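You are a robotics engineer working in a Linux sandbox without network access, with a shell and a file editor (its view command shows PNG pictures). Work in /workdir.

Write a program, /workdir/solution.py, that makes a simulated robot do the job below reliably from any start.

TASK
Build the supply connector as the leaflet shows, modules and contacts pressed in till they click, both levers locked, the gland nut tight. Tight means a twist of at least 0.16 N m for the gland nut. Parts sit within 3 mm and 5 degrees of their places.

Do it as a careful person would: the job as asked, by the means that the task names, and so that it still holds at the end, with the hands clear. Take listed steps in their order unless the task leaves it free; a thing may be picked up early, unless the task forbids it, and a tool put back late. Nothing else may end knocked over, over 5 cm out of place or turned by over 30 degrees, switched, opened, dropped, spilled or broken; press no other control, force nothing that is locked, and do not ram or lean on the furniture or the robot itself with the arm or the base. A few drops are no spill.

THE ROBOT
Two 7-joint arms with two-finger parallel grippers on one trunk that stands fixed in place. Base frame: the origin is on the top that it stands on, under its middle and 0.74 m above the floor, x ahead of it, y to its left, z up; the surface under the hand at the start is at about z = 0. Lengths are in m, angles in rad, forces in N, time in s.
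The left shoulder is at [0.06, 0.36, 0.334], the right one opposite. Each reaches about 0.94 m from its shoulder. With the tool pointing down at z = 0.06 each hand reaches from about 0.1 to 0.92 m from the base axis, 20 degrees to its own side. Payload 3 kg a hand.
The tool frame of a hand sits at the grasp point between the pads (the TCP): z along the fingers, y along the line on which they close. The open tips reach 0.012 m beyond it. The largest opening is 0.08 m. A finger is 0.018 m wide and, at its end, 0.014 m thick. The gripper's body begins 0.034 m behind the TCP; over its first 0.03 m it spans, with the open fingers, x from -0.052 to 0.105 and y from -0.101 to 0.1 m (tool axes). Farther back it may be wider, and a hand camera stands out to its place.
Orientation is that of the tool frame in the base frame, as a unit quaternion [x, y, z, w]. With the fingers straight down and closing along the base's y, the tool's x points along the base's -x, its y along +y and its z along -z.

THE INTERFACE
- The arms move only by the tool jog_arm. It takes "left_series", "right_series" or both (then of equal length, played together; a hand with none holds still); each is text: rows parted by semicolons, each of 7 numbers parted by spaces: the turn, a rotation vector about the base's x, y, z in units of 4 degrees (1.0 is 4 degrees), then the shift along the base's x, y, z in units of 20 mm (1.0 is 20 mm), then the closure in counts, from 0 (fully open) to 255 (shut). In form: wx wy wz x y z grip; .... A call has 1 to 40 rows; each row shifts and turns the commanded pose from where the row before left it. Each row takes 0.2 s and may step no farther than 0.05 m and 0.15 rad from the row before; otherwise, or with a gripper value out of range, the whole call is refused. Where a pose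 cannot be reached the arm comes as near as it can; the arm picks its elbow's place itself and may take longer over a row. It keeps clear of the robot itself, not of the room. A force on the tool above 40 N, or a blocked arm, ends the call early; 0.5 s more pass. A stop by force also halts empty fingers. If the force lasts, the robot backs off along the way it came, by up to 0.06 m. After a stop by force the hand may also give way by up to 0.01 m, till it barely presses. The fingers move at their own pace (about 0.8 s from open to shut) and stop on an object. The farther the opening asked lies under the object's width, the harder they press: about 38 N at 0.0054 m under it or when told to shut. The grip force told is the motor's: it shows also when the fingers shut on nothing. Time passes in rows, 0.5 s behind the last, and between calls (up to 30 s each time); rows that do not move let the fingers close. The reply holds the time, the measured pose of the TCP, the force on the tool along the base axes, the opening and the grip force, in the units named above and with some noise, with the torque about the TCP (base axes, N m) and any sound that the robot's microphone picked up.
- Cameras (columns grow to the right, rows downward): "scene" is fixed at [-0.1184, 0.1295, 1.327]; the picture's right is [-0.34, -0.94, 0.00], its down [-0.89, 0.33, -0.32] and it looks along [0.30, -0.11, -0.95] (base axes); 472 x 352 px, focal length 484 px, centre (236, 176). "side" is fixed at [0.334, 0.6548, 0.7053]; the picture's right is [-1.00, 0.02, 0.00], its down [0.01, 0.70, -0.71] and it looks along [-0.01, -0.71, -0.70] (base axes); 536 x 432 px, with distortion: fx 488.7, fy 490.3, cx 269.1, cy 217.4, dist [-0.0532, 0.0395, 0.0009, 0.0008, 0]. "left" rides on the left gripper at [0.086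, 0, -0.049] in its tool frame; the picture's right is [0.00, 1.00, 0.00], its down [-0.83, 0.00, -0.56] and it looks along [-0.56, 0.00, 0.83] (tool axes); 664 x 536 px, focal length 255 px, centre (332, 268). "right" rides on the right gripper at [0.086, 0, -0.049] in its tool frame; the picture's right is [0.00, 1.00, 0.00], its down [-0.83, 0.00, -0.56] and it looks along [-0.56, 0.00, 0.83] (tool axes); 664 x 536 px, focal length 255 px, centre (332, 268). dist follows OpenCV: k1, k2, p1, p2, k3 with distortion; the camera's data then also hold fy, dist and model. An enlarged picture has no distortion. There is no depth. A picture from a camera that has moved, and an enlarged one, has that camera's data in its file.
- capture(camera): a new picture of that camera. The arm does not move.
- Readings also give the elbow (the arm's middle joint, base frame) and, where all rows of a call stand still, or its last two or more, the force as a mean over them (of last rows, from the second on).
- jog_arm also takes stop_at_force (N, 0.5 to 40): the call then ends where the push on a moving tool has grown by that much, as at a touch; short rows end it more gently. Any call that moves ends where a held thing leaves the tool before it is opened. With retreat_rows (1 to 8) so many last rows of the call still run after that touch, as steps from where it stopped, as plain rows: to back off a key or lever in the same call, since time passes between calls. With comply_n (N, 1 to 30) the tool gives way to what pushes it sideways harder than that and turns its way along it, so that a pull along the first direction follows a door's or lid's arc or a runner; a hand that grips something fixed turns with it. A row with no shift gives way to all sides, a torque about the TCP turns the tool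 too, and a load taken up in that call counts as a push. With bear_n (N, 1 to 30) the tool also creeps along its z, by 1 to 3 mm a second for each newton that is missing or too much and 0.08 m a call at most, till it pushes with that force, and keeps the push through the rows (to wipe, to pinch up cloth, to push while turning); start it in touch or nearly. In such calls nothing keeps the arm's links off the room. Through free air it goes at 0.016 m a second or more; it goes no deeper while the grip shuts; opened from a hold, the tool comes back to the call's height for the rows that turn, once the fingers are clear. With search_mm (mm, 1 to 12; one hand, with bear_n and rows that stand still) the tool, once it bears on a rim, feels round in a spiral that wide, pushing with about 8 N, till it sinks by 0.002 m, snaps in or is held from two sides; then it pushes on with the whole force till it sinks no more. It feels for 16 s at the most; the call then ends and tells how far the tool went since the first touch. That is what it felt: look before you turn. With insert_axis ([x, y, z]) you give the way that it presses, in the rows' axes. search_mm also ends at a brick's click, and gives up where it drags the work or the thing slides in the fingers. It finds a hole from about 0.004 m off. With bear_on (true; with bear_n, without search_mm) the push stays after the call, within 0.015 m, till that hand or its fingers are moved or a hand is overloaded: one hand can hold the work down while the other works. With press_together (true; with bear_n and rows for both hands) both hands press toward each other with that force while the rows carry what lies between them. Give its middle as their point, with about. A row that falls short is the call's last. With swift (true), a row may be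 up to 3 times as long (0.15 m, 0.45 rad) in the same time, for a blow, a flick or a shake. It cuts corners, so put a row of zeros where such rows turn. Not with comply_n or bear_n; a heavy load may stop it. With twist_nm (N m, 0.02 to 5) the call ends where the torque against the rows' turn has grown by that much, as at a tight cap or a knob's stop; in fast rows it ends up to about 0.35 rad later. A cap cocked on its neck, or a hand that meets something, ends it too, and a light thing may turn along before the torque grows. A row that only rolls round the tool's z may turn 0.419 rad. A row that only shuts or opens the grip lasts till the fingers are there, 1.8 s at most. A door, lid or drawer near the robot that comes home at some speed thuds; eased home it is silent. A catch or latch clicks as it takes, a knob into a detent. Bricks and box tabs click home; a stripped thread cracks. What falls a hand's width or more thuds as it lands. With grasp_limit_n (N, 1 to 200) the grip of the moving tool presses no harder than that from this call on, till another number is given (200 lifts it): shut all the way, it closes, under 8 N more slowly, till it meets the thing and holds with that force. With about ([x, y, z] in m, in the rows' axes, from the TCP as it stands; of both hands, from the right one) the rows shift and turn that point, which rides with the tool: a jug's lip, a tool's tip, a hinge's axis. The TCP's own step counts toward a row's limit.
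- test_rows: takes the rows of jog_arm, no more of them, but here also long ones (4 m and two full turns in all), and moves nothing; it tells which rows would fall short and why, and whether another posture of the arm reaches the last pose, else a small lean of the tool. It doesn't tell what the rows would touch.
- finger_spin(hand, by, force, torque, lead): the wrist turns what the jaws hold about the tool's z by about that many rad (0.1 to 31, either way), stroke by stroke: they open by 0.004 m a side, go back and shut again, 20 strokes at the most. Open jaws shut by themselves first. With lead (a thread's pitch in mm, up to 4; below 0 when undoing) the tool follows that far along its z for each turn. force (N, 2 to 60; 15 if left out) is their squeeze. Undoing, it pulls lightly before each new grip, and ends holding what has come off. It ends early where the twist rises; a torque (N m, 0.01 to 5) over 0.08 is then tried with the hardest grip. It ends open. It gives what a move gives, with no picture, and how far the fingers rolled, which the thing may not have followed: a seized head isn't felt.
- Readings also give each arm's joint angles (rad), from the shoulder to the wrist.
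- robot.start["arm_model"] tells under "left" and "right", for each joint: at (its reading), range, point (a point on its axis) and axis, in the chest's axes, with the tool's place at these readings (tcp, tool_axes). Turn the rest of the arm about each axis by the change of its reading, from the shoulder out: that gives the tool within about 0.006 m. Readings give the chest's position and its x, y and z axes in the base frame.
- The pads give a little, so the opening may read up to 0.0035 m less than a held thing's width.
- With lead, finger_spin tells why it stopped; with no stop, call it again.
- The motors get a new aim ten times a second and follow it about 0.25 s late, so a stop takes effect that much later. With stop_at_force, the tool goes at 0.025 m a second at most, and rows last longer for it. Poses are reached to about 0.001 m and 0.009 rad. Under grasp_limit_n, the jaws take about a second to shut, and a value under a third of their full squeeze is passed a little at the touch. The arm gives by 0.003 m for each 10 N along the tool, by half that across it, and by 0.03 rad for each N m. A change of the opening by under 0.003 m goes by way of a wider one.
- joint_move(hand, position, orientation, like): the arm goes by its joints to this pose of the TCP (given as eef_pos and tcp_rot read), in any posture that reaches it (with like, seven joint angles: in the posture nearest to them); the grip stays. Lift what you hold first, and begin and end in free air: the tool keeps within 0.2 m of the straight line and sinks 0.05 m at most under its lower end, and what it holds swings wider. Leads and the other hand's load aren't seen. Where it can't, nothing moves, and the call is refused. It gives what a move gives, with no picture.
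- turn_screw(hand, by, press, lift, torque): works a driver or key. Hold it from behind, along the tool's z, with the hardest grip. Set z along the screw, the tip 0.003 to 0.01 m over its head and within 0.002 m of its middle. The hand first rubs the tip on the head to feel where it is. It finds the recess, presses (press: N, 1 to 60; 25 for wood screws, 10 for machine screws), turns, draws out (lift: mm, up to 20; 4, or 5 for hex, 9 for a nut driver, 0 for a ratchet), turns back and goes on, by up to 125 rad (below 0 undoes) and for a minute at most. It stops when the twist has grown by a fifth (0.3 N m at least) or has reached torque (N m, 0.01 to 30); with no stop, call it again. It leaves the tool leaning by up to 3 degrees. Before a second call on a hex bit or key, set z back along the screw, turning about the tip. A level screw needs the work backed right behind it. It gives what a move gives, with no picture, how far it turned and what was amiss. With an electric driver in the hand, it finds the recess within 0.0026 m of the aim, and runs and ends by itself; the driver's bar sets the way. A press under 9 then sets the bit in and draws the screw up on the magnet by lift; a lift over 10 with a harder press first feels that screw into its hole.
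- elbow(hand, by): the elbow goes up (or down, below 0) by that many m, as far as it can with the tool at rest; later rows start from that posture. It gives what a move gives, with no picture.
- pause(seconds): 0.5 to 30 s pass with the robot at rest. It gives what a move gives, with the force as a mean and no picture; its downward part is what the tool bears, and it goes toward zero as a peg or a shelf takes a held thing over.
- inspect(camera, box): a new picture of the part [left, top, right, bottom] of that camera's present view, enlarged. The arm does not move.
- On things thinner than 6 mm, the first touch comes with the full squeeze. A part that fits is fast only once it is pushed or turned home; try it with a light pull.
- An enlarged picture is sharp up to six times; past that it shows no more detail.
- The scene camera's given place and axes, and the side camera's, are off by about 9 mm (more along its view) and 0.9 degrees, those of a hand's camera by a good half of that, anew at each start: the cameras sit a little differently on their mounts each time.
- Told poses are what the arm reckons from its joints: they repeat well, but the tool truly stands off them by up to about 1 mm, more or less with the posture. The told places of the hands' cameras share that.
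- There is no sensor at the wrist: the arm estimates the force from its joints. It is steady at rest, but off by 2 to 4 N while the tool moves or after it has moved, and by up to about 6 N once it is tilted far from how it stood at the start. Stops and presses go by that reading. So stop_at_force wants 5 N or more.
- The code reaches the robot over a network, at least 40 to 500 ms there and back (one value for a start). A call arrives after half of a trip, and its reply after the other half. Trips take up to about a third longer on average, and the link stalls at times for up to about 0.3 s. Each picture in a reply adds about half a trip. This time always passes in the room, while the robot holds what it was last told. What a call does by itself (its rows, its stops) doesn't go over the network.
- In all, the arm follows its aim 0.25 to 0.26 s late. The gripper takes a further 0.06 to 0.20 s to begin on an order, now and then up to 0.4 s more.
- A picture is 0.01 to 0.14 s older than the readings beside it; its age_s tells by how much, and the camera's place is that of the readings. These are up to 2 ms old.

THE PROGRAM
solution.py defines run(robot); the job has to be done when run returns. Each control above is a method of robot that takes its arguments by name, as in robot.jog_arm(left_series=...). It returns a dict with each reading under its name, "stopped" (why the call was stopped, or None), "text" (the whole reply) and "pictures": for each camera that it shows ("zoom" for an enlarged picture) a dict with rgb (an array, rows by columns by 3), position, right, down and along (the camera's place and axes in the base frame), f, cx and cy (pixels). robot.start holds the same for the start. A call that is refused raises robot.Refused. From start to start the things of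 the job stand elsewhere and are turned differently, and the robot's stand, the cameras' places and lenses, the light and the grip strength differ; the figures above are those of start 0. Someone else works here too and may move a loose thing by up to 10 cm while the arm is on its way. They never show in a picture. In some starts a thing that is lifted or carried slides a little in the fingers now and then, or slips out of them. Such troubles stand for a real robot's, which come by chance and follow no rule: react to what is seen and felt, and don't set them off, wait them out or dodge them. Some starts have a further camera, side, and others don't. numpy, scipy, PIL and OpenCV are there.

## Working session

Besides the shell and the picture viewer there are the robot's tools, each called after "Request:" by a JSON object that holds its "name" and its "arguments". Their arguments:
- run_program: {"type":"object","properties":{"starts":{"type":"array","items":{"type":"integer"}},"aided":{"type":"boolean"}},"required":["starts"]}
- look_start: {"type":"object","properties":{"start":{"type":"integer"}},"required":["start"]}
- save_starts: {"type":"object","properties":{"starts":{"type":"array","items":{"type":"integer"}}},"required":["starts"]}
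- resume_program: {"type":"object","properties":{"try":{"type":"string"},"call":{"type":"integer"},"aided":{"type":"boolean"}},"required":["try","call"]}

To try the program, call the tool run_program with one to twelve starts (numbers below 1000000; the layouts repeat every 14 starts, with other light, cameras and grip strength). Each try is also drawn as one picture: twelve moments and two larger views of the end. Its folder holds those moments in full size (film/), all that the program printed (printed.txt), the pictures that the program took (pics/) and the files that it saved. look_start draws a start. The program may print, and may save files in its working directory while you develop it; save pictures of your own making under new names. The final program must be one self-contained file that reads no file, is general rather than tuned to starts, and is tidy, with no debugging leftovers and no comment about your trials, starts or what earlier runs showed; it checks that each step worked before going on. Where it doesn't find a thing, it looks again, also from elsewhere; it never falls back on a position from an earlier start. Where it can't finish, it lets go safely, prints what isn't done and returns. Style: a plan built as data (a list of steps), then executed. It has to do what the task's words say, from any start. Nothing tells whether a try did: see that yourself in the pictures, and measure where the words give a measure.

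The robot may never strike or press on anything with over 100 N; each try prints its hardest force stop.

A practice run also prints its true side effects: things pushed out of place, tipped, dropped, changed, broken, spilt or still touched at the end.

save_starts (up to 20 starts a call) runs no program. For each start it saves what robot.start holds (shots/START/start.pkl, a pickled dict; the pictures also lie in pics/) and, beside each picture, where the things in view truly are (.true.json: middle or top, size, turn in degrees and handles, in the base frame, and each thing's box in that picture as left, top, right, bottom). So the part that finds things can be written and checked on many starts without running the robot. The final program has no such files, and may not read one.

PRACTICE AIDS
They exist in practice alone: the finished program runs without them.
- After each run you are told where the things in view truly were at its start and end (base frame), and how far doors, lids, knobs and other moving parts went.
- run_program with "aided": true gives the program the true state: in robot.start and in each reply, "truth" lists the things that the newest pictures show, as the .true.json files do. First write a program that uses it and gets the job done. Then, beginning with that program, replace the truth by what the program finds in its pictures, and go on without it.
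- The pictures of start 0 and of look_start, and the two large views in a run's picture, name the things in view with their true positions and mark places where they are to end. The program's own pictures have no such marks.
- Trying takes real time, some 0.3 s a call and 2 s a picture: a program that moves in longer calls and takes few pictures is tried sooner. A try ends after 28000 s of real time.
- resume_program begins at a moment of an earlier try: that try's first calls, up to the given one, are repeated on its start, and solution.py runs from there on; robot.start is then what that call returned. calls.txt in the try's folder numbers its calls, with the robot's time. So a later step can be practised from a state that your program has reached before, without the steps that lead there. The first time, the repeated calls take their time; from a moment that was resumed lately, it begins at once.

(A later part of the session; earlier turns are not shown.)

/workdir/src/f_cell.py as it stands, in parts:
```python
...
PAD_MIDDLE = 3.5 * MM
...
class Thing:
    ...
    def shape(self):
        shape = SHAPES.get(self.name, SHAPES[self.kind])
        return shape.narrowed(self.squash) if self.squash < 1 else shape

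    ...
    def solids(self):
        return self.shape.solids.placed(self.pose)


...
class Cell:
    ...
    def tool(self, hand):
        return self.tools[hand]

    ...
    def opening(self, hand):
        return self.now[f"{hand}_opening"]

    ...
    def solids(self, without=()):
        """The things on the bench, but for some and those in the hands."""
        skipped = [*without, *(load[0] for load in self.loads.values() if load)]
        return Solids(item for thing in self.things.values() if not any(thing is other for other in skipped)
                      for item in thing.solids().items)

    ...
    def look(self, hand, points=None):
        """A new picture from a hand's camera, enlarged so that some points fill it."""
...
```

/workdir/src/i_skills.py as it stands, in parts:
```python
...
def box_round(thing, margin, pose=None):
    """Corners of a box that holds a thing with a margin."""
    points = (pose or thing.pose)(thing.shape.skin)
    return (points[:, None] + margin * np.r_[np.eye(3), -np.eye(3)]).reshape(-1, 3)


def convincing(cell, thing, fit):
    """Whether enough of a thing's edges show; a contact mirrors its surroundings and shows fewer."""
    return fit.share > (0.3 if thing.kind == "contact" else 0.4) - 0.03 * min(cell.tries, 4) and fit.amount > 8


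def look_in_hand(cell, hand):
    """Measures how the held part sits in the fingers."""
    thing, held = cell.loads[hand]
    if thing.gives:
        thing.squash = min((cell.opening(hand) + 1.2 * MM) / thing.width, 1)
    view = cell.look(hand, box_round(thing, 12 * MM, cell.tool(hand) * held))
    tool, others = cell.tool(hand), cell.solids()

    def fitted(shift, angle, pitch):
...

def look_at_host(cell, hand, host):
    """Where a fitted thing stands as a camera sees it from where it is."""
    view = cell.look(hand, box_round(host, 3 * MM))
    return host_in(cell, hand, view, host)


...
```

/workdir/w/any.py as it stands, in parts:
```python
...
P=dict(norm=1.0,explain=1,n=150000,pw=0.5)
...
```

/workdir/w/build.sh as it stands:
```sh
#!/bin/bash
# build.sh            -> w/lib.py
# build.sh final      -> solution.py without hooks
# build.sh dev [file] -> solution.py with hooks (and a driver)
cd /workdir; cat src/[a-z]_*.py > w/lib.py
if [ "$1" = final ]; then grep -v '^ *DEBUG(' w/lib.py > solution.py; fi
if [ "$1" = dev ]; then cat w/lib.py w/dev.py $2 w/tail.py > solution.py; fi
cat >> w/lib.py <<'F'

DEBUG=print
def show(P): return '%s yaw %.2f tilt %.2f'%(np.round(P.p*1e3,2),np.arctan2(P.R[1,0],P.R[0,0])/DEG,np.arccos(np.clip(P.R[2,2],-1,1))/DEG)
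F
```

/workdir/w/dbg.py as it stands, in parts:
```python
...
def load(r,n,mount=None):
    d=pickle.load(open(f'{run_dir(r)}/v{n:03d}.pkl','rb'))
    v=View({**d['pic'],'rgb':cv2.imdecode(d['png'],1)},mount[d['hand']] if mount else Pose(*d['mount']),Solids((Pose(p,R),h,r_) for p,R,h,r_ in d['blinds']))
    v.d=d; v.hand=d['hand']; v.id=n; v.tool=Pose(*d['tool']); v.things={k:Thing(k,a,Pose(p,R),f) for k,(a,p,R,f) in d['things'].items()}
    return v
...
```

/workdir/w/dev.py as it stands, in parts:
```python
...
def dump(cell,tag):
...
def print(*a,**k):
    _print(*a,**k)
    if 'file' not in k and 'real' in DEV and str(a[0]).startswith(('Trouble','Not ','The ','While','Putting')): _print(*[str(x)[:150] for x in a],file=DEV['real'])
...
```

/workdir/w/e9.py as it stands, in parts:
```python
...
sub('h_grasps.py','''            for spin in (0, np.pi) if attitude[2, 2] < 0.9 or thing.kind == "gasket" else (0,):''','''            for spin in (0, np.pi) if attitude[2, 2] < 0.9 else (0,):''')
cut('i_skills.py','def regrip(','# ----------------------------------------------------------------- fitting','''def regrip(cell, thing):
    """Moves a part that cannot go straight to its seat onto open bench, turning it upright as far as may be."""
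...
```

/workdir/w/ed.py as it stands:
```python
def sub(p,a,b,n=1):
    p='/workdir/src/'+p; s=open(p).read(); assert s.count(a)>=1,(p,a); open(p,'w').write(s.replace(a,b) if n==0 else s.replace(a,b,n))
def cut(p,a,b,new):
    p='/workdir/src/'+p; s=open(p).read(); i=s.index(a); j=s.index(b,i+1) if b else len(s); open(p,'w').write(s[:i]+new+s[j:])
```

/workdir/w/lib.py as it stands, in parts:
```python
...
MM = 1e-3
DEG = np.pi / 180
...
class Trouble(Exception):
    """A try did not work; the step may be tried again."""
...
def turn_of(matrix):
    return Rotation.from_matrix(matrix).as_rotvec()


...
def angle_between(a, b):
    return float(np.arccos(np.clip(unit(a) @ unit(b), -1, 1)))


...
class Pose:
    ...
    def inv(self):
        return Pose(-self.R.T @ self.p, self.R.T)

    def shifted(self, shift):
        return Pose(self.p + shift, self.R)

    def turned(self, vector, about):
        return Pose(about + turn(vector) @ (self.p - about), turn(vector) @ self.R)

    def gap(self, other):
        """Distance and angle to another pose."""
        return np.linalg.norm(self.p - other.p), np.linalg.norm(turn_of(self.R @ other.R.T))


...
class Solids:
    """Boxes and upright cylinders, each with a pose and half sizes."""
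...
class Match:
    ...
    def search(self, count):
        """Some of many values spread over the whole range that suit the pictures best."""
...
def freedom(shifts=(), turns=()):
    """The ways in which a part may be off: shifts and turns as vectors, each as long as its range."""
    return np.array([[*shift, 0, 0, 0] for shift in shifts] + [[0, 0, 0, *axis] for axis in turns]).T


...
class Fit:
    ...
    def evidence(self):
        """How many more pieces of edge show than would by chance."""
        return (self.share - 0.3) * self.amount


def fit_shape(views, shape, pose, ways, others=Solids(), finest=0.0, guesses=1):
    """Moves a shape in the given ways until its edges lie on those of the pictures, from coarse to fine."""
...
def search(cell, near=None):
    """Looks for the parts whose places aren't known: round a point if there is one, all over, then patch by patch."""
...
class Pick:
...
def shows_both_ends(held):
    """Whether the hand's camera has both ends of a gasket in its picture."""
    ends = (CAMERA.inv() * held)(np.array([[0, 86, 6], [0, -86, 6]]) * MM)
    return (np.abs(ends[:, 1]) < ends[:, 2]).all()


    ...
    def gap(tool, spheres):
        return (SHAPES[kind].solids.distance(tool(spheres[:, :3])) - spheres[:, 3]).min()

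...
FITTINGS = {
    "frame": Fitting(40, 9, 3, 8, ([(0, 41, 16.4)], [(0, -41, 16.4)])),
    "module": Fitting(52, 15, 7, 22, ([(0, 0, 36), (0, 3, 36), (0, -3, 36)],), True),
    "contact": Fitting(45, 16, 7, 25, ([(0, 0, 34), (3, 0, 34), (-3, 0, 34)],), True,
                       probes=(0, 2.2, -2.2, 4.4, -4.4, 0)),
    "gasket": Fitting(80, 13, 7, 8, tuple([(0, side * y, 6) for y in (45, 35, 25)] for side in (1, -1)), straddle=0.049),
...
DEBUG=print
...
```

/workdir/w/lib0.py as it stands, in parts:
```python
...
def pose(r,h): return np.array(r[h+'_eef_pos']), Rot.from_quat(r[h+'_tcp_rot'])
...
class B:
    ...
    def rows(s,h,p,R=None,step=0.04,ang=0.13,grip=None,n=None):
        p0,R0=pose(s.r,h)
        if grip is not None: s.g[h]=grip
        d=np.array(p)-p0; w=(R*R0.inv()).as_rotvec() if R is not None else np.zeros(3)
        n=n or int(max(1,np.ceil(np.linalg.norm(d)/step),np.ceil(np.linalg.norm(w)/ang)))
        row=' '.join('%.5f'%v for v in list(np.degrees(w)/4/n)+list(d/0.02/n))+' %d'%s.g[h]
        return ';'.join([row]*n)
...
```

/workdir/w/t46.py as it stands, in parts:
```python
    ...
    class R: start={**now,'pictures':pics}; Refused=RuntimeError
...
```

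View /workdir/w/v.png

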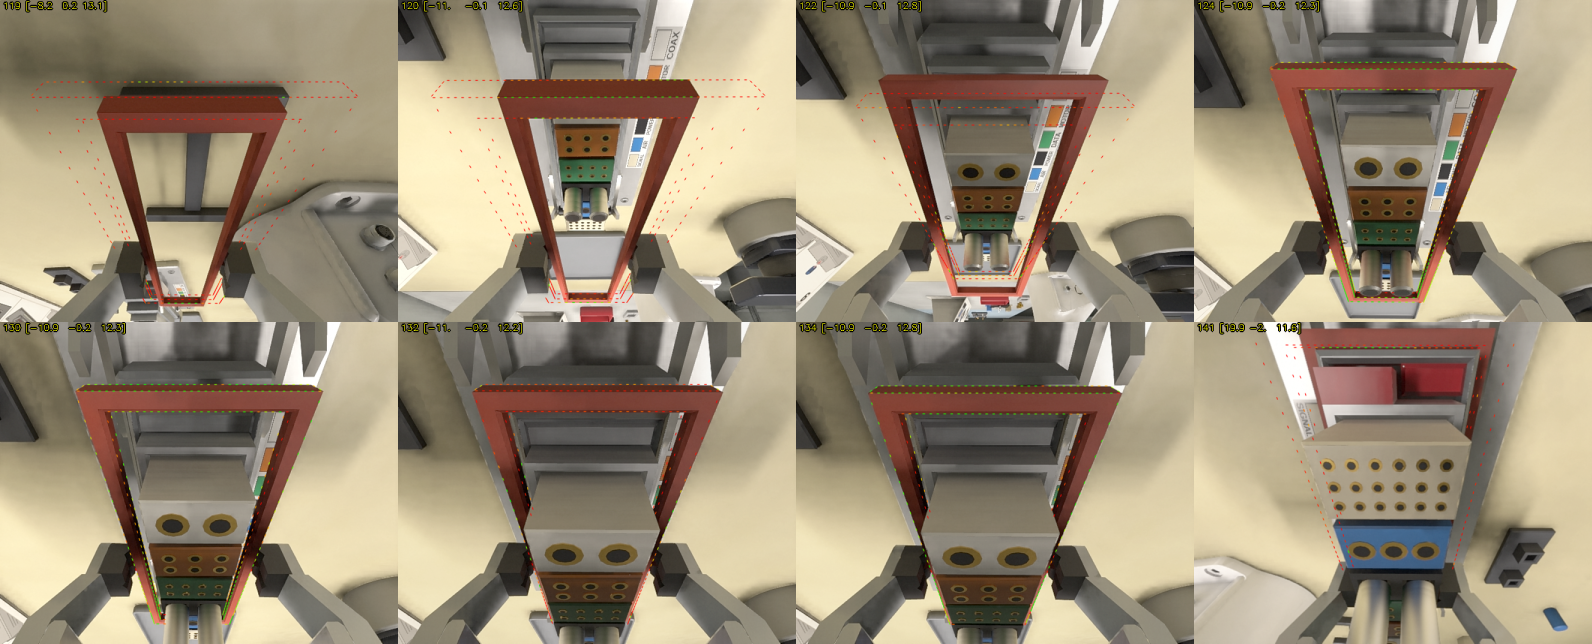

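```bash
cd /workdir/w; python - <<'E'
from ed import *
cut('i_skills.py','def look_in_hand(cell, hand):','def look_at_host','''def fit_in_hand(view, thing, tool, held, others):
    """Where a view shows a held part, which may have slid and swung about the line on which the fingers close."""
    believed = tool * held

    def fitted(shift, angle, pitch):
        start = believed.turned(tool.R[:, 1] * angle * DEG, tool(Z * PAD_MIDDLE)).shifted(shift * MM)
        ways = freedom(tool.R.T * np.array([[5], [1], [5]]) * MM, [tool.R[:, 1] * pitch * DEG])
        fit = fit_shape([view], thing.shape, start, ways, others, guesses=2)
        ways = freedom(np.eye(3) * 0.7 * MM, tool.R.T * np.array([[0.7], [min(pitch, 0.7)], [0.7]]) * DEG)
        return fit_shape([view], thing.shape, fit.pose, ways, others, guesses=0)

    # The pitch of a contact or of a part seen face on hardly shows: it counts as unchanged unless that fits clearly worse.
    pitch, lengthwise = (0.2, believed.R[:, 2]) if thing.kind == "contact" else (7, tool.R[:, 0])
    fit = fitted(0 * Z, 0, pitch)
    if not thing.gives and fit.pose.gap(believed)[1] > 4 * DEG:
        steady = fitted(0 * Z, 0, 0.2)
        fit = steady if steady.share > fit.share - 0.13 else fit
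    shift, angle = fit.pose.gap(believed)
    for slides in ([(lengthwise * along, 0, pitch) for along in (-8, 8)],
                   [(-Z * drop, swing, 7) for drop in (0, 9) for swing in (-26, -13, 0, 13, 26)]):
        if fit.share < (0.35 if shift < 2 * MM and angle < 4 * DEG else 0.5):
            slid = max((fitted(*slide) for slide in slides), key=Fit.evidence)
            fit = slid if slid.evidence() > 1.5 * fit.evidence() + 5 else fit
    return fit


def look_in_hand(cell, hand):
    """Measures how the held part sits in the fingers."""
    thing, held = cell.loads[hand]
    if thing.gives:
        thing.squash = min((cell.opening(hand) + 1.2 * MM) / thing.width, 1)
    view = cell.look(hand, box_round(thing, 12 * MM, cell.tool(hand) * held))
    fit = fit_in_hand(view, thing, cell.tool(hand), held, cell.solids())
    now = cell.tool(hand).inv() * fit.pose
    if thing.gives and not shows_both_ends(held):
        now = now * Pose(-Y * (held.inv() * now).p[1])
    DEBUG("held", thing.name, "moved", ((now(thing.shape.middle) - held(thing.shape.middle)) * 1e3).round(1), (turn_of(now.R @ held.R.T) / DEG).round(1), "%.2f %d" % (fit.share, fit.amount))
    if not convincing(cell, thing, fit):
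        raise Trouble(f"the {thing.name} does not sit in the fingers as it should")
    cell.loads[hand] = thing, now


''')
E
./build.sh
cat > t93.py <<'E'
# collect steady in-hand views
from dbg import *
import re,os
out=[]
for r in sorted(glob.glob('/workdir/runs/05[3-6]*')+glob.glob('/workdir/runs/06[12]*')+glob.glob('/workdir/runs/048*')):
    if not os.path.exists(r+'/calls.log'): continue
    L=open(r+'/calls.log',errors='ignore').read().split('\n'); rows=[]; last=None
    for l in L:
        m=re.search(r'view (\d+)',l)
        if m: last=int(m.group(1))
        m=re.match(r'held (.*) moved \[(.*)\] \[(.*)\] ([\d.]+) (\d+)',l)
        if m: rows.append((last,m.group(1),np.linalg.norm(list(map(float,m.group(2).split()))),np.linalg.norm(list(map(float,m.group(3).split()))),float(m.group(4)),int(m.group(5))))
    for n,name,s,a,sh,am in rows:
        if s<1 and a<1 and os.path.exists(f'{r}/v{n:03d}.pkl'): out.append((r,n,name,sh,am))
pickle.dump(out,open('/tmp/steady.pkl','wb'))
import collections
for k in sorted({o[2] for o in out}):
    sh=np.array([o[3] for o in out if o[2]==k]); print(k,len(sh),np.percentile(sh,[0,5,25,50,95]))
E
python t93.py; sed -n '/^class Thing/,/^class Cell/p' ../src/f_cell.py
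```

```text
beige module 38 [0.55   0.58   0.6    0.61   0.7415]
black module 47 [0.56  0.61  0.65  0.7   0.757]
blue module 35 [0.56  0.574 0.6   0.62  0.71 ]
first contact 36 [0.41  0.44  0.48  0.525 0.63 ]
frame 41 [0.56 0.6  0.63 0.66 0.72]
gasket 53 [0.52 0.53 0.59 0.63 0.72]
green module 40 [0.48   0.4995 0.57   0.59   0.682 ]
hood 47 [0.66 0.7  0.72 0.77 0.83]
nut 38 [0.56   0.6125 0.69   0.71   0.77  ]
orange module 36 [0.52   0.535  0.5875 0.6    0.6825]
plug 36 [0.52   0.555  0.6075 0.66   0.76  ]
second contact 31 [0.37  0.395 0.455 0.51  0.58 ]
white module 29 [0.51  0.53  0.57  0.6   0.684]
class Thing:
    name: str
    kind: str
    pose: Pose
    fitted: bool = False
    latched_in: str = ""    # the name of the thing that it has clicked into
    jammed: bool = False    # it stands askew in its seat and has to come out again
    seat: Pose = None       # where it is to go
    width: float = 0.0      # between the fingers, as it was last taken
    squash: float = 1.0     # the share of its width that the fingers leave a soft thing

    @property
    def shape(self):
        shape = SHAPES.get(self.name, SHAPES[self.kind])
        return shape.narrowed(self.squash) if self.squash < 1 else shape

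    @property
    def gives(self):
        """Whether it squashes in the grip that it was last taken in."""
        return self.kind == "gasket" and self.width > 0.02

    @property
    def middle(self):
        return self.pose(self.shape.middle)

    def solids(self):
        return self.shape.solids.placed(self.pose)


def finger_solids(opening):
    half = opening / 2 / MM
    solids = block(21, 101, (-130, -34))
    for side in (-1, 1):
        solids += block(9.5, sorted((side * (half + 0.3), side * (half + 15.5))), (-8, 13))
        solids += block(11, sorted((side * (half + 4), side * (half + 26))), (-34, -6))
    return solids


class Cell:
```

```bash
cd /workdir/w; cat > t94.py <<'E'
from dbg import *
import sys,collections,time
from multiprocessing import Pool
S=pickle.load(open('/tmp/steady.pkl','rb'))
def new(view, thing, tool, held, others):
    believed = tool * held
    def fitted(shift, angle, pitch):
        start = believed.turned(tool.R[:, 1] * angle * DEG, tool(Z * PAD_MIDDLE)).shifted(shift * MM)
        ways = freedom(tool.R.T * np.array([[5], [1], [5]]) * MM, [tool.R[:, 1] * pitch * DEG])
        fit = fit_shape([view], thing.shape, start, ways, others, guesses=2)
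        ways = freedom(np.eye(3) * 0.7 * MM, tool.R.T * np.array([[0.7], [min(pitch, 0.7)], [0.7]]) * DEG)
        return fit_shape([view], thing.shape, fit.pose, ways, others, guesses=0)
    pitch, lengthwise = (0.2, believed.R[:, 2]) if thing.kind == "contact" else (7, tool.R[:, 0])
    fits=[fitted(0*Z,0,0.2),fitted(0*Z,0,pitch)]+[fitted(lengthwise*a,0,pitch) for a in (-8,8)]+[fitted(-Z*d,s,7) for d in (0,9) for s in (-26,-13,0,13,26)]+[fitted(-Z*d,s,7) for d in (0,9) for s in (-39,39)]+[fitted(-Z*16,s,7) for s in (-26,-13,0,13,26)]
    return fits
def job(a):
    (r,n,name,sh,am),seed=a
    v=load(r,n); _,p,R=v.d['load']; thing=v.things[name]; true=v.tool*Pose(p,R); tool=v.tool
    if name=='gasket':
        if v.d['opening']<0.02: return None
        thing.width=57.2*MM; thing.squash=min((v.d['opening']+1.2*MM)/thing.width,1)
    others=sum((t.solids() for k,t in v.things.items() if k!=name),Solids())
    g=np.random.default_rng(seed*1000+n)
    drop,swing=(0,0) if seed==0 else (g.uniform(3,13),g.uniform(-32,32))
    bel=true.shifted(Z*drop*MM).turned(-tool.R[:,1]*swing*DEG,tool(Z*PAD_MIDDLE))
    fits=new(v,thing,tool,tool.inv()*bel,others)
    def gap(a,b):
        m=thing.shape.middle; return np.linalg.norm(a(m)-b(m))*1e3,(angle_between(a.R[:,2],b.R[:,2]) if not thing.shape.symmetry else a.gap(b)[1])/DEG
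    return thing.kind,os.path.basename(r),n,seed,drop,swing,[(f.share,f.amount,*gap(f.pose,true),*gap(f.pose,bel)) for f in fits]
import os
if __name__=='__main__':
    g=np.random.default_rng(0); jobs=[]
    for k in sorted({o[2] for o in S}):
        mine=[o for o in S if o[2]==k]; pick=[mine[i] for i in g.permutation(len(mine))[:14]]
        jobs+=[(o,s) for o in pick for s in (0,1)]
    t=time.time()
    with Pool(2) as P: out=[o for o in P.map(job,jobs,4) if o]
    pickle.dump(out,open('/tmp/slid.pkl','wb')); print(len(out),time.time()-t)
E
OMP_NUM_THREADS=1 OPENBLAS_NUM_THREADS=1 timeout 570 python t94.py
```

```text
364 171.4577341079712
```

```bash
cd /workdir/w; cat > t95.py <<'E'
import pickle,numpy as np,collections
D=pickle.load(open('/tmp/slid.pkl','rb'))
ev=lambda f:(f[0]-.3)*f[1]
def old(kind,F):
    fit=F[1]
    if kind!='gasket' and fit[5]>4: fit=F[0] if F[0][0]>fit[0]-.13 else fit
    s,a=fit[4:]
    for fam in (F[2:4],F[4:14]):
        if fit[0]<(.35 if s<2 and a<4 else .5):
            b=max(fam,key=ev); fit=b if ev(b)>1.5*ev(fit)+5 else fit
    return fit
def mk(m0,m1,n=14,th=.13,cm=None):
  def new(kind,F):
    fit=F[1]
    if kind!='gasket' and fit[5]>4: fit=F[0] if F[0][0]>fit[0]-th else fit
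    s,a=fit[4:]
    moved=s>(2 if kind!='contact' else 5) or a>4
    b=max(F[1:n],key=ev)
    m=m1 if moved else m0
    if kind=='contact' and cm: m=cm
    return b if ev(b)>m[0]*ev(fit)+m[1] else fit
  return new
def score(rule,show=False):
    T=collections.defaultdict(collections.Counter)
    for kind,r,n,seed,drop,swing,F in D:
        f=rule(kind,F); ok=f[0]>(.3 if kind=='contact' else .4)
        good=f[2]<(5 if kind in('contact','gasket') else 2.5) and f[3]<4
        res='ref' if not ok else 'ok' if good else 'BAD'
        T[kind,seed][res]+=1
        if show and res=='BAD': print(kind,r,n,seed,'%.0f %.0f'%(drop,swing),np.round(f,2),'best true',np.round(max([g for g in F if g[2]<2.5 and g[3]<4] or [(0,0)],key=ev)[:2],2))
    for seed in (0,1): print('   ',seed,' '.join('%s %d/%d/%d'%(k,c['ok'],c['ref'],c['BAD']) for (k,s),c in T.items() if s==seed))
if __name__=='__main__':
    print('old'); score(old)
    for a in [((1.5,5),(1,0)),((1.5,5),(1.15,2)),((1.3,4),(1.1,1)),((1.2,3),(1,0)),((1.5,5),(1,0),18),((1.5,5),(1,0),23)]:
        print(a); score(mk(*a))
    score(mk((1.5,5),(1,0),23),True)
E
python t95.py
```

```text
old
    0 module 84/0/0 contact 28/0/0 frame 14/0/0 gasket 14/0/0 hood 14/0/0 nut 14/0/0 plug 14/0/0
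    1 module 69/0/15 contact 21/0/7 frame 14/0/0 gasket 14/0/0 hood 13/0/1 nut 14/0/0 plug 12/0/2
((1.5, 5), (1, 0))
    0 module 84/0/0 contact 28/0/0 frame 14/0/0 gasket 14/0/0 hood 14/0/0 nut 14/0/0 plug 14/0/0
    1 module 80/0/4 contact 25/0/3 frame 14/0/0 gasket 14/0/0 hood 14/0/0 nut 14/0/0 plug 14/0/0
((1.5, 5), (1.15, 2))
    0 module 84/0/0 contact 28/0/0 frame 14/0/0 gasket 14/0/0 hood 14/0/0 nut 14/0/0 plug 14/0/0
    1 module 81/0/3 contact 24/0/4 frame 14/0/0 gasket 14/0/0 hood 14/0/0 nut 14/0/0 plug 14/0/0
((1.3, 4), (1.1, 1))
    0 module 84/0/0 contact 28/0/0 frame 14/0/0 gasket 14/0/0 hood 14/0/0 nut 14/0/0 plug 14/0/0
    1 module 81/0/3 contact 25/0/3 frame 14/0/0 gasket 14/0/0 hood 14/0/0 nut 14/0/0 plug 14/0/0
((1.2, 3), (1, 0))
    0 module 83/0/1 contact 27/0/1 frame 14/0/0 gasket 14/0/0 hood 14/0/0 nut 14/0/0 plug 14/0/0
    1 module 80/0/4 contact 25/0/3 frame 14/0/0 gasket 14/0/0 hood 14/0/0 nut 14/0/0 plug 14/0/0
((1.5, 5), (1, 0), 18)
    0 module 84/0/0 contact 28/0/0 frame 14/0/0 gasket 14/0/0 hood 14/0/0 nut 14/0/0 plug 14/0/0
    1 module 80/0/4 contact 25/0/3 frame 14/0/0 gasket 14/0/0 hood 14/0/0 nut 14/0/0 plug 14/0/0
((1.5, 5), (1, 0), 23)
    0 module 84/0/0 contact 28/0/0 frame 14/0/0 gasket 14/0/0 hood 14/0/0 nut 14/0/0 plug 14/0/0
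    1 module 79/0/5 contact 25/0/3 frame 14/0/0 gasket 14/0/0 hood 14/0/0 nut 14/0/0 plug 14/0/0
module 053_start109 59 1 8 -11 [  0.69 129.71   7.18  30.83  13.44  19.7 ] best true [  0.59 162.95]
module 062_start118 64 1 6 -4 [ 0.81 76.    0.94  5.07  5.66  9.45] best true [ 0.77 74.38]
contact 053_start106 105 1 10 2 [ 0.47 57.19  1.64  8.4   9.83 10.26] best true [ 0.48 55.55]
module 053_start109 77 1 12 -28 [ 0.63 93.57  7.08 31.1  18.48  2.64] best true [  0.53 129.53]
contact 053_start100 113 1 13 -29 [ 0.48 48.19  4.21  5.05 13.66 33.91] best true [ 0.42 43.22]
contact 062_start118 116 1 12 6 [ 0.45 49.    9.77  3.64 18.51  2.28] best true [ 0.42 45.83]
module 048_start87 91 1 4 -22 [  0.68 109.29   7.11  30.95   9.74   8.83] best true [  0.57 135.92]
module 062_start110 294 1 3 6 [ 0.58 99.38  1.82 14.2   3.43  7.91] best true [ 0.58 71.51]
    0 module 84/0/0 contact 28/0/0 frame 14/0/0 gasket 14/0/0 hood 14/0/0 nut 14/0/0 plug 14/0/0
    1 module 79/0/5 contact 25/0/3 frame 14/0/0 gasket 14/0/0 hood 14/0/0 nut 14/0/0 plug 14/0/0
```

```bash
cd /workdir/w; cat > t96.py <<'E'
from dbg import *
import re,os
for r in sorted(glob.glob('/workdir/runs/04[018]*')+glob.glob('/workdir/runs/05*')+glob.glob('/workdir/runs/06*')):
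    if not os.path.exists(r+'/calls.log'): continue
    step=None; prev=None
    for l in open(r+'/calls.log',errors='ignore'):
        m=re.match(r'===== the (.*) in the (frame|black module) (\d)',l)
        if m: step=m.groups()
        elif l.startswith('====='): step=None
        m=re.search(r'view (\d+)',l)
        if m: last=int(m.group(1))
        if l.startswith('pressed') and step and os.path.exists(f'{r}/v{last:03d}.pkl'):
            v=load(r,last); name=step[0]; thing=v.things[name]
            others=sum((t.solids() for k,t in v.things.items() if k!=name),Solids()); fits=[]
            home=thing.pose
            for height in np.arange(0, FITTINGS[thing.kind].mouth + 1, 5) * MM:
                ways = freedom([X * 2.5 * MM, Y * 2.5 * MM, Z * 4 * MM], [Z * DEG])
                fits.append(fit_shape([v], thing.shape, home.shifted(Z * height), ways, others))
            fit = max(fits, key=lambda fit: fit.share - 8 * abs(fit.pose.p[2] - home.p[2]))
            print(os.path.basename(r),last,name,((fit.pose.p-home.p)*1e3).round(1),'%.2f %d'%(fit.share,fit.amount),l.strip())
E
python t96.py; grep -a -h "^seated" ../runs/05[3-9]*/calls.log ../runs/06*/calls.log ../runs/048*/calls.log | awk '{print $2, $(NF-3)}' | sort | awk '{a[$1]=a[$1]" "$2} END{for(k in a) print k, a[k]}' | cut -c1-200; sed -n '/^class Cell/,$p' ../src/f_cell.py
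```

```text
040_start57 105 white module [0.6 3.2 1.7] 0.43 45 pressed 13.5 [-0.2  0.3  5.7] 0
040_start62 66 beige module [-0.5  0.1  1.3] 0.40 65 pressed -0.2 [ 0.5 -0.7  2.3] 0
040_start62 68 beige module [ 0.1 -0.7  1.3] 0.41 65 pressed -0.2 [-0.5  0.3  4.7] 0
040_start62 70 beige module [ 0.3 -1.8  1.8] 0.42 84 pressed -0.8 [-0.8 -0.2  6.9] 0
040_start65 95 orange module [-0.8 -5.2  9.2] 0.50 138 pressed 0.1 [-1.1  0.9  1.5] 1
040_start65 108 white module [ 0.4  2.2 -5.8] 0.30 29 pressed 13.8 [0.7 1.3 4.6] 0
040_start68 92 green module [-2.1 -2.2  0. ] 0.35 83 pressed 13.1 [-0.5 -2.   6.3] 0
041_start76 65 beige module [ 1.  -3.4  6.6] 0.50 79 pressed -0.9 [-1.1 -1.3  1.4] 1
041_start76 72 blue module [ 1.2 -1.4  4.1] 0.59 103 pressed -0.8 [-0.4 -2.   2. ] 1
048_start86 68 blue module [0.4 0.2 6.5] 0.68 104 pressed -0.5 [0.  1.  2.2] 1
048_start87 62 beige module [ 0.4 -0.   3.8] 0.55 144 pressed -0.1 [1.4 1.7 1.7] 1
048_start88 103 orange module [ 0.5 -0.1  5.3] 0.58 120 pressed -0.4 [-0.7 -1.1  1.2] 1
048_start88 118 first contact [1.7 1.4 6.4] 0.74 45 pressed -2.0 [-1.2 -1.1  1.9] 1
048_start93 86 orange module [-2.1 -4.5  6.1] 0.46 132 pressed 0.1 [-0.9 -0.7  1.7] 1
048_start93 99 first contact [-1.8  0.9  5.1] 0.76 45 pressed -1.3 [-0.7  0.5  2.7] 1
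053_start100 68 blue module [1.2 0.2 9. ] 0.42 110 pressed -0.8 [-1.2  0.2  4.5] 1
053_start104 70 beige module [ 1.1 -4.9  5.4] 0.47 85 pressed -0.3 [-0.5  0.7  2.1] 1
053_start104 77 blue module [ 0.3 -3.2  2.3] 0.59 104 pressed -0.5 [-0.8  0.   2.1] 1
057_start57 89 blue module [-0.6 -0.1  4.6] 0.66 105 pressed 0.1 [-0.9 -1.9  1.9] 1
057_start57 146 black module [-2.1 -0.1 -1.6] 0.47 72 pressed -0.5 [-0.1 -1.3  2.7] 0
057_start57 147 black module [-0.1  1.1  5.8] 0.36 73 pressed -0.3 [-2.  -0.8  2.4] 0
062_start110 147 black module [0.9 2.9 2. ] 0.34 70 pressed -4.9 [-2.2 -3.9 24.4] 0
062_start110 148 black module [0.9 2.8 2.3] 0.36 71 pressed -4.8 [-5.5  3.9 26.9] 0
062_start110 296 white module [1.9 0.9 0.9] 0.47 120 pressed -1.1 [-0.9  0.3  4.2] 0
062_start110 297 white module [ 1.3 -0.7  2.3] 0.50 121 pressed -1.1 [ 0.6 -0.1  4.8] 0
062_start110 298 white module [ 1.5 -1.8  2.5] 0.47 121 pressed -1.0 [0.1 0.3 4.7] 0
062_start110 305 first contact [ 1.5 -0.   2.2] 0.19 44 pressed -16.8 [0.8 0.  1.6] 0
062_start118 72 blue module [-1.6 -1.7  3.7] 0.63 105 pressed 0.5 [-1.6 -0.2  1. ] 1
062_start119 125 second contact [-2.4  1.8  3.3] 0.45 21 pressed -0.4 [ 0.  -0.3  3.9] 1
062_start121 87 orange module [-0.7 -2.5  2.7] 0.64 83 pressed -0.2 [ 1.2 -1.1  0. ] 1
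nut  0.64 0.65 0.71 0.72 0.73 0.75 0.76 0.77 0.77 0.78 0.79 0.80 0.82
gasket  0.44 0.53 0.59 0.65 0.71 0.74 0.81 0.84 0.86 0.86 0.86 0.88 0.88 0.90 0.90
frame  0.62 0.72 0.72 0.73 0.74 0.75 0.75 0.75 0.75 0.76 0.77 0.79 0.79 0.80 0.80 0.82 0.82
hood  0.51 0.54 0.57 0.72 0.72 0.73 0.73 0.73 0.73 0.74 0.74 0.74 0.75 0.76 0.78
plug  0.60 0.61 0.61 0.62 0.62 0.63 0.64 0.64 0.67 0.68 0.68 0.71 0.85
class Cell:
    """The robot, what it has last been told, and what is known of the things around it."""

    def __init__(self, robot):
        self.robot, self.now, self.tools, self.clicks = robot, {}, {}, 0
        self.note(robot.start)
        self.things = {}
        self.last_seen = None       # where the part that was lost last has been
        self.searching, self.searches_in_vain = True, 0
        self.tries = 0      # how often the present step has failed
        self.grasps_used, self.failed_grasps = [], []   # in this step, by their costs: mirror images count as one
        self.mounts = {hand: Pose() for hand in HANDS}
        self.aims = {hand: self.tool(hand) for hand in HANDS}
        self.openings = {hand: WIDEST for hand in HANDS}
        self.loads = {hand: None for hand in HANDS}     # a thing and its pose in the tool's axes

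    # readings

    def note(self, reply):
        self.now = {**self.now, "stopped": None, "text": "", **reply}
        self.clicks += sum("heard" in line and ("snap" in line or "click" in line) for line in self.now["text"].splitlines())
        for hand in HANDS:
            if f"{hand}_eef_pos" in reply:
                self.tools[hand] = Pose(reply[f"{hand}_eef_pos"], Rotation.from_quat(reply[f"{hand}_tcp_rot"]).as_matrix())
        return self.now

    def ask(self, control, **arguments):
        return self.note(getattr(self.robot, control)(**arguments))

    def tool(self, hand):
        return self.tools[hand]

    def joints(self, hand):
        return np.array(self.now[f"{hand}_joint angles"])

    def opening(self, hand):
        return self.now[f"{hand}_opening"]

    def force(self, hand):
        return np.array(self.now[f"{hand}_contact_force"])

    # what is where

    @property
    def housing(self):
        return self.things["housing"].pose

    def set_housing(self, pose):
        self.things["housing"] = Thing("housing", "housing", pose, True)
        self.things.update({name: Thing(name, "lever", pose * lever_pose(name, 0), True) for name in LEVERS})

    def solids(self, without=()):
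        """The things on the bench, but for some and those in the hands."""
        skipped = [*without, *(load[0] for load in self.loads.values() if load)]
        return Solids(item for thing in self.things.values() if not any(thing is other for other in skipped)
                      for item in thing.solids().items)

    def lose(self, thing, why):
        """Gives up what was known of a part's place."""
        for hand, load in self.loads.items():
            if load and load[0] is thing:
                thing.pose, self.loads[hand] = self.tool(hand) * load[1], None
        self.last_seen = thing.middle
        del self.things[thing.name]
        raise Lost(f"the {thing.name} {why}")

    def mind_load(self, hand, stopped):
        if self.loads[hand] and stopped:
            self.ask("pause", seconds=0.8)
        if self.loads[hand] and self.opening(hand) < min(4 * MM, self.loads[hand][0].width / 4):
            self.lose(self.loads[hand][0], "slipped out of the fingers")

    def room(self):
        """The bench top, the limits of the work place, and room for whatever has not been seen yet."""
        limits = block((520, 1500), 2000, (0, 2000)) + block(2000, (-1500, -585), (0, 2000))
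        solids = block(2000, 2000, (-500, 0)) + limits.placed(self.housing if "housing" in self.things else Pose(X * 0.26))
        if "leaflet" not in self.things:
            solids += block((450, 1000), 1000, (0, 270))
        if self.searching:
            solids += block((-100, 1000), 1000, (0, 90))
        return solids

    def space(self, hand, without=(), other_at_rest=False):
        other = HANDS[1 - HANDS.index(hand)]
        other_arm = arm_spheres(link_frames(other, REST_POSTURE if other_at_rest else self.joints(other)))
        load = None
        if self.loads[hand] and self.loads[hand][0].name not in [thing.name for thing in without]:
            thing, held = self.loads[hand]
            load = np.c_[held(thing.shape.skin), np.zeros(len(thing.shape.skin))]
        return Space(hand, self.room() + self.solids(without), other_arm, max(self.opening(hand), 0), load)

    # moves

    def jog(self, hand, poses, speed=0.12, opening=None, rest=0, **options):
        """Straight moves through some poses; returns why the robot stopped short, if it did."""
        if opening is not None:
            self.openings[hand] = opening
        grip = round(255 * (1 - np.clip(self.openings[hand] / WIDEST, 0, 1)))
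        path = [self.aims[hand], *stages([self.aims[hand], *poses], 0.2 * speed, min(0.14, 2 * speed))]
        path += path[-1:] * rest
        rows = [" ".join(f"{number:.5f}" for number in (*turn_of(b.R @ a.R.T) / (4 * DEG), *(b.p - a.p) / 0.02))
                + f" {grip}" for a, b in zip(path, path[1:])]
        for first in range(0, len(rows), 40):
            reply = self.ask("jog_arm", **{f"{hand}_series": ";".join(rows[first:first + 40])}, **options)
            self.aims[hand] = path[min(first + 40, len(rows))]
            stopped = reply["stopped"] or ("out of reach" in reply["text"] and "out of reach")
            if stopped or "bear_n" in options:
                self.aims[hand] = self.tool(hand)
            self.mind_load(hand, stopped)
            if stopped:
                return stopped
        return None

    def settle(self, hand, pose, speed=0.08, within=0.5 * MM):
        """Goes to a pose in free air and takes out what friction in the joints leaves of the way."""
        aim = pose
        for _ in range(3):
            stopped = self.jog(hand, [aim], speed, rest=3)
            if stopped:
                raise Trouble(f"the {hand} hand was stopped: {stopped}")
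            miss = pose.p - self.tool(hand).p
            if np.linalg.norm(miss[:2]) < within:
                return
            aim = aim.shifted(0.5 * miss)

    def set_fingers(self, hand, opening, **options):
        self.jog(hand, [], opening=opening, rest=1, **options)
        return self.opening(hand)

    def grip(self, hand, force):
        """Shuts the fingers with a force and waits until they have come to rest; returns their opening."""
        self.set_fingers(hand, 0, grasp_limit_n=force)
        for _ in range(8 if force < 8 else 0):
            before = self.opening(hand)
            self.ask("pause", seconds=1.0)
            if abs(before - self.opening(hand)) < 0.3 * MM:
                break
        return self.opening(hand)

    def go(self, hand, goals):
        """Takes an arm by its joints to one of some postures (the best first), low and clear of everything."""
        space = self.space(hand)
        for headroom, tries in ((0.06, 30), (0.15, 60), (0.35, 250)):
            path = find_path(space, self.joints(hand), goals[:4], headroom, tries)
            if path:
                break
        else:
            raise Trouble(f"no free way for the {hand} arm")
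        for a, b in zip([self.joints(hand), *path], path):
            for q in gentle_legs(hand, a, b):
                self.swing(hand, q)

    def swing(self, hand, q, splits=3):
        """One joint move; where the robot finds no way for it, two shorter ones."""
        pose = Pose(*tool_frames(hand, q))
        try:
            self.ask("joint_move", hand=hand, position=pose.p.tolist(), like=q.tolist(),
                     orientation=Rotation.from_matrix(pose.R).as_quat().tolist())
        except self.robot.Refused as refusal:
            if not splits:
                raise Trouble(f"the {hand} arm cannot go there: {refusal}") from None
            self.swing(hand, (self.joints(hand) + q) / 2, splits - 1)
            self.swing(hand, q, splits - 1)
            return
        stopped = self.now["stopped"]
        self.aims[hand] = self.tool(hand) if stopped else pose
        self.mind_load(hand, stopped)
        if stopped:
            raise Trouble(f"the {hand} arm was stopped: {stopped}")

    def rest(self, hand):
        if travel(self.joints(hand), REST_POSTURE) > 0.3:
            self.go(hand, REST_POSTURE[None])

    def take_turn(self, hand):
        """Gets the other arm out of the way."""
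        self.rest(HANDS[1 - HANDS.index(hand)])

    def ranked(self, hand, q, slack, start=None):
        """Postures and their costs, the handiest first; a wrist that is bent backwards is close to its stops."""
        cost = travel(q, self.joints(hand) if start is None else start) + 2 * (1 - slack / ROOMY) ** 2 + 3 * (q[:, 5] < 0)
        return q[np.argsort(cost)], np.sort(cost)

    # pictures

    def blinds(self, hand):
        """The parts of the robot that may stand in a camera's way."""
        blinds = finger_solids(self.opening(hand)).placed(self.tool(hand)) + FEET + STAND
        for side in HANDS:
            centres = arm_spheres(link_frames(side, self.joints(side)))
            blinds += Solids((Pose(centre), np.full(3, radius), True)
                             for centre, radius, link in zip(centres, LINK_RADII, LINK_OF) if link < 5 or side != hand)
        return blinds

    def lens(self, hand):
        """The whole view of a hand's camera as it stands, to reckon with; its picture is not a new one."""
        camera = self.tool(hand) * CAMERA
        place = dict(zip(("right", "down", "along"), camera.R.T), position=camera.p)
        return View({**self.robot.start["pictures"][hand], **place}, self.mounts[hand], self.blinds(hand))

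    def look(self, hand, points=None):
        """A new picture from a hand's camera, enlarged so that some points fill it."""
        lens = self.lens(hand)
        if points is None:
            picture = self.ask("capture", camera=hand)["pictures"][hand]
        else:
            pixels = np.clip(lens.project(np.reshape(points, (-1, 3))), 0, lens.size)
            half = lens.size / 2 * np.clip((np.ptp(pixels, axis=0) / lens.size).max(), 1 / 6, 1)
            middle = np.clip((pixels.min(0) + pixels.max(0)) / 2, half, lens.size - half)
            box = [int(round(side)) for side in (*(middle - half), *(middle + half))]
            picture = self.ask("inspect", camera=hand, box=box)["pictures"]["zoom"]
        view = View(picture, self.mounts[hand], lens.blinds)
        self.tools[hand] = view.told * CAMERA.inv()
        return view

    def go_and_see(self, hand, point, eyes, yaws=np.arange(-120, 121, 40) * DEG):
        """Puts a camera at the handiest of some places, looking past the fingers at a point."""
        self.take_turn(hand)
        space, best = self.space(hand), None
        screens = self.solids() + FEET + STAND
        for eye in eyes:
            if screens.hide((point + unit(eye - point) * 0.035)[None], eye)[0]:
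                continue
            for yaw in yaws:
                sight = pointing_down(yaw) @ CLEAR_SIGHT
                R = turn(unit(np.cross(sight, point - eye)) * angle_between(sight, point - eye)) @ pointing_down(yaw)
                tool = Pose(eye - R @ CAMERA.p, R)
                if space.tool_slack(tool.p, tool.R) > 0.012:
                    q, cost = self.ranked(hand, *space.postures_along([tool]))
                    if len(q) and (best is None or cost[0] < best[0]):
                        best = cost[0], q
        if best is None:
            raise Trouble(f"the {hand} camera cannot get there")
        self.go(hand, best[1])


def eyes_round(point, distance, bearings, slants):
    """Places at a distance from a point, at some bearings and slanting from the vertical (in degrees)."""
    return [point + rot(Z, bearing * DEG) @ rot(Y, slant * DEG) @ Z * distance for bearing in bearings for slant in slants]
```

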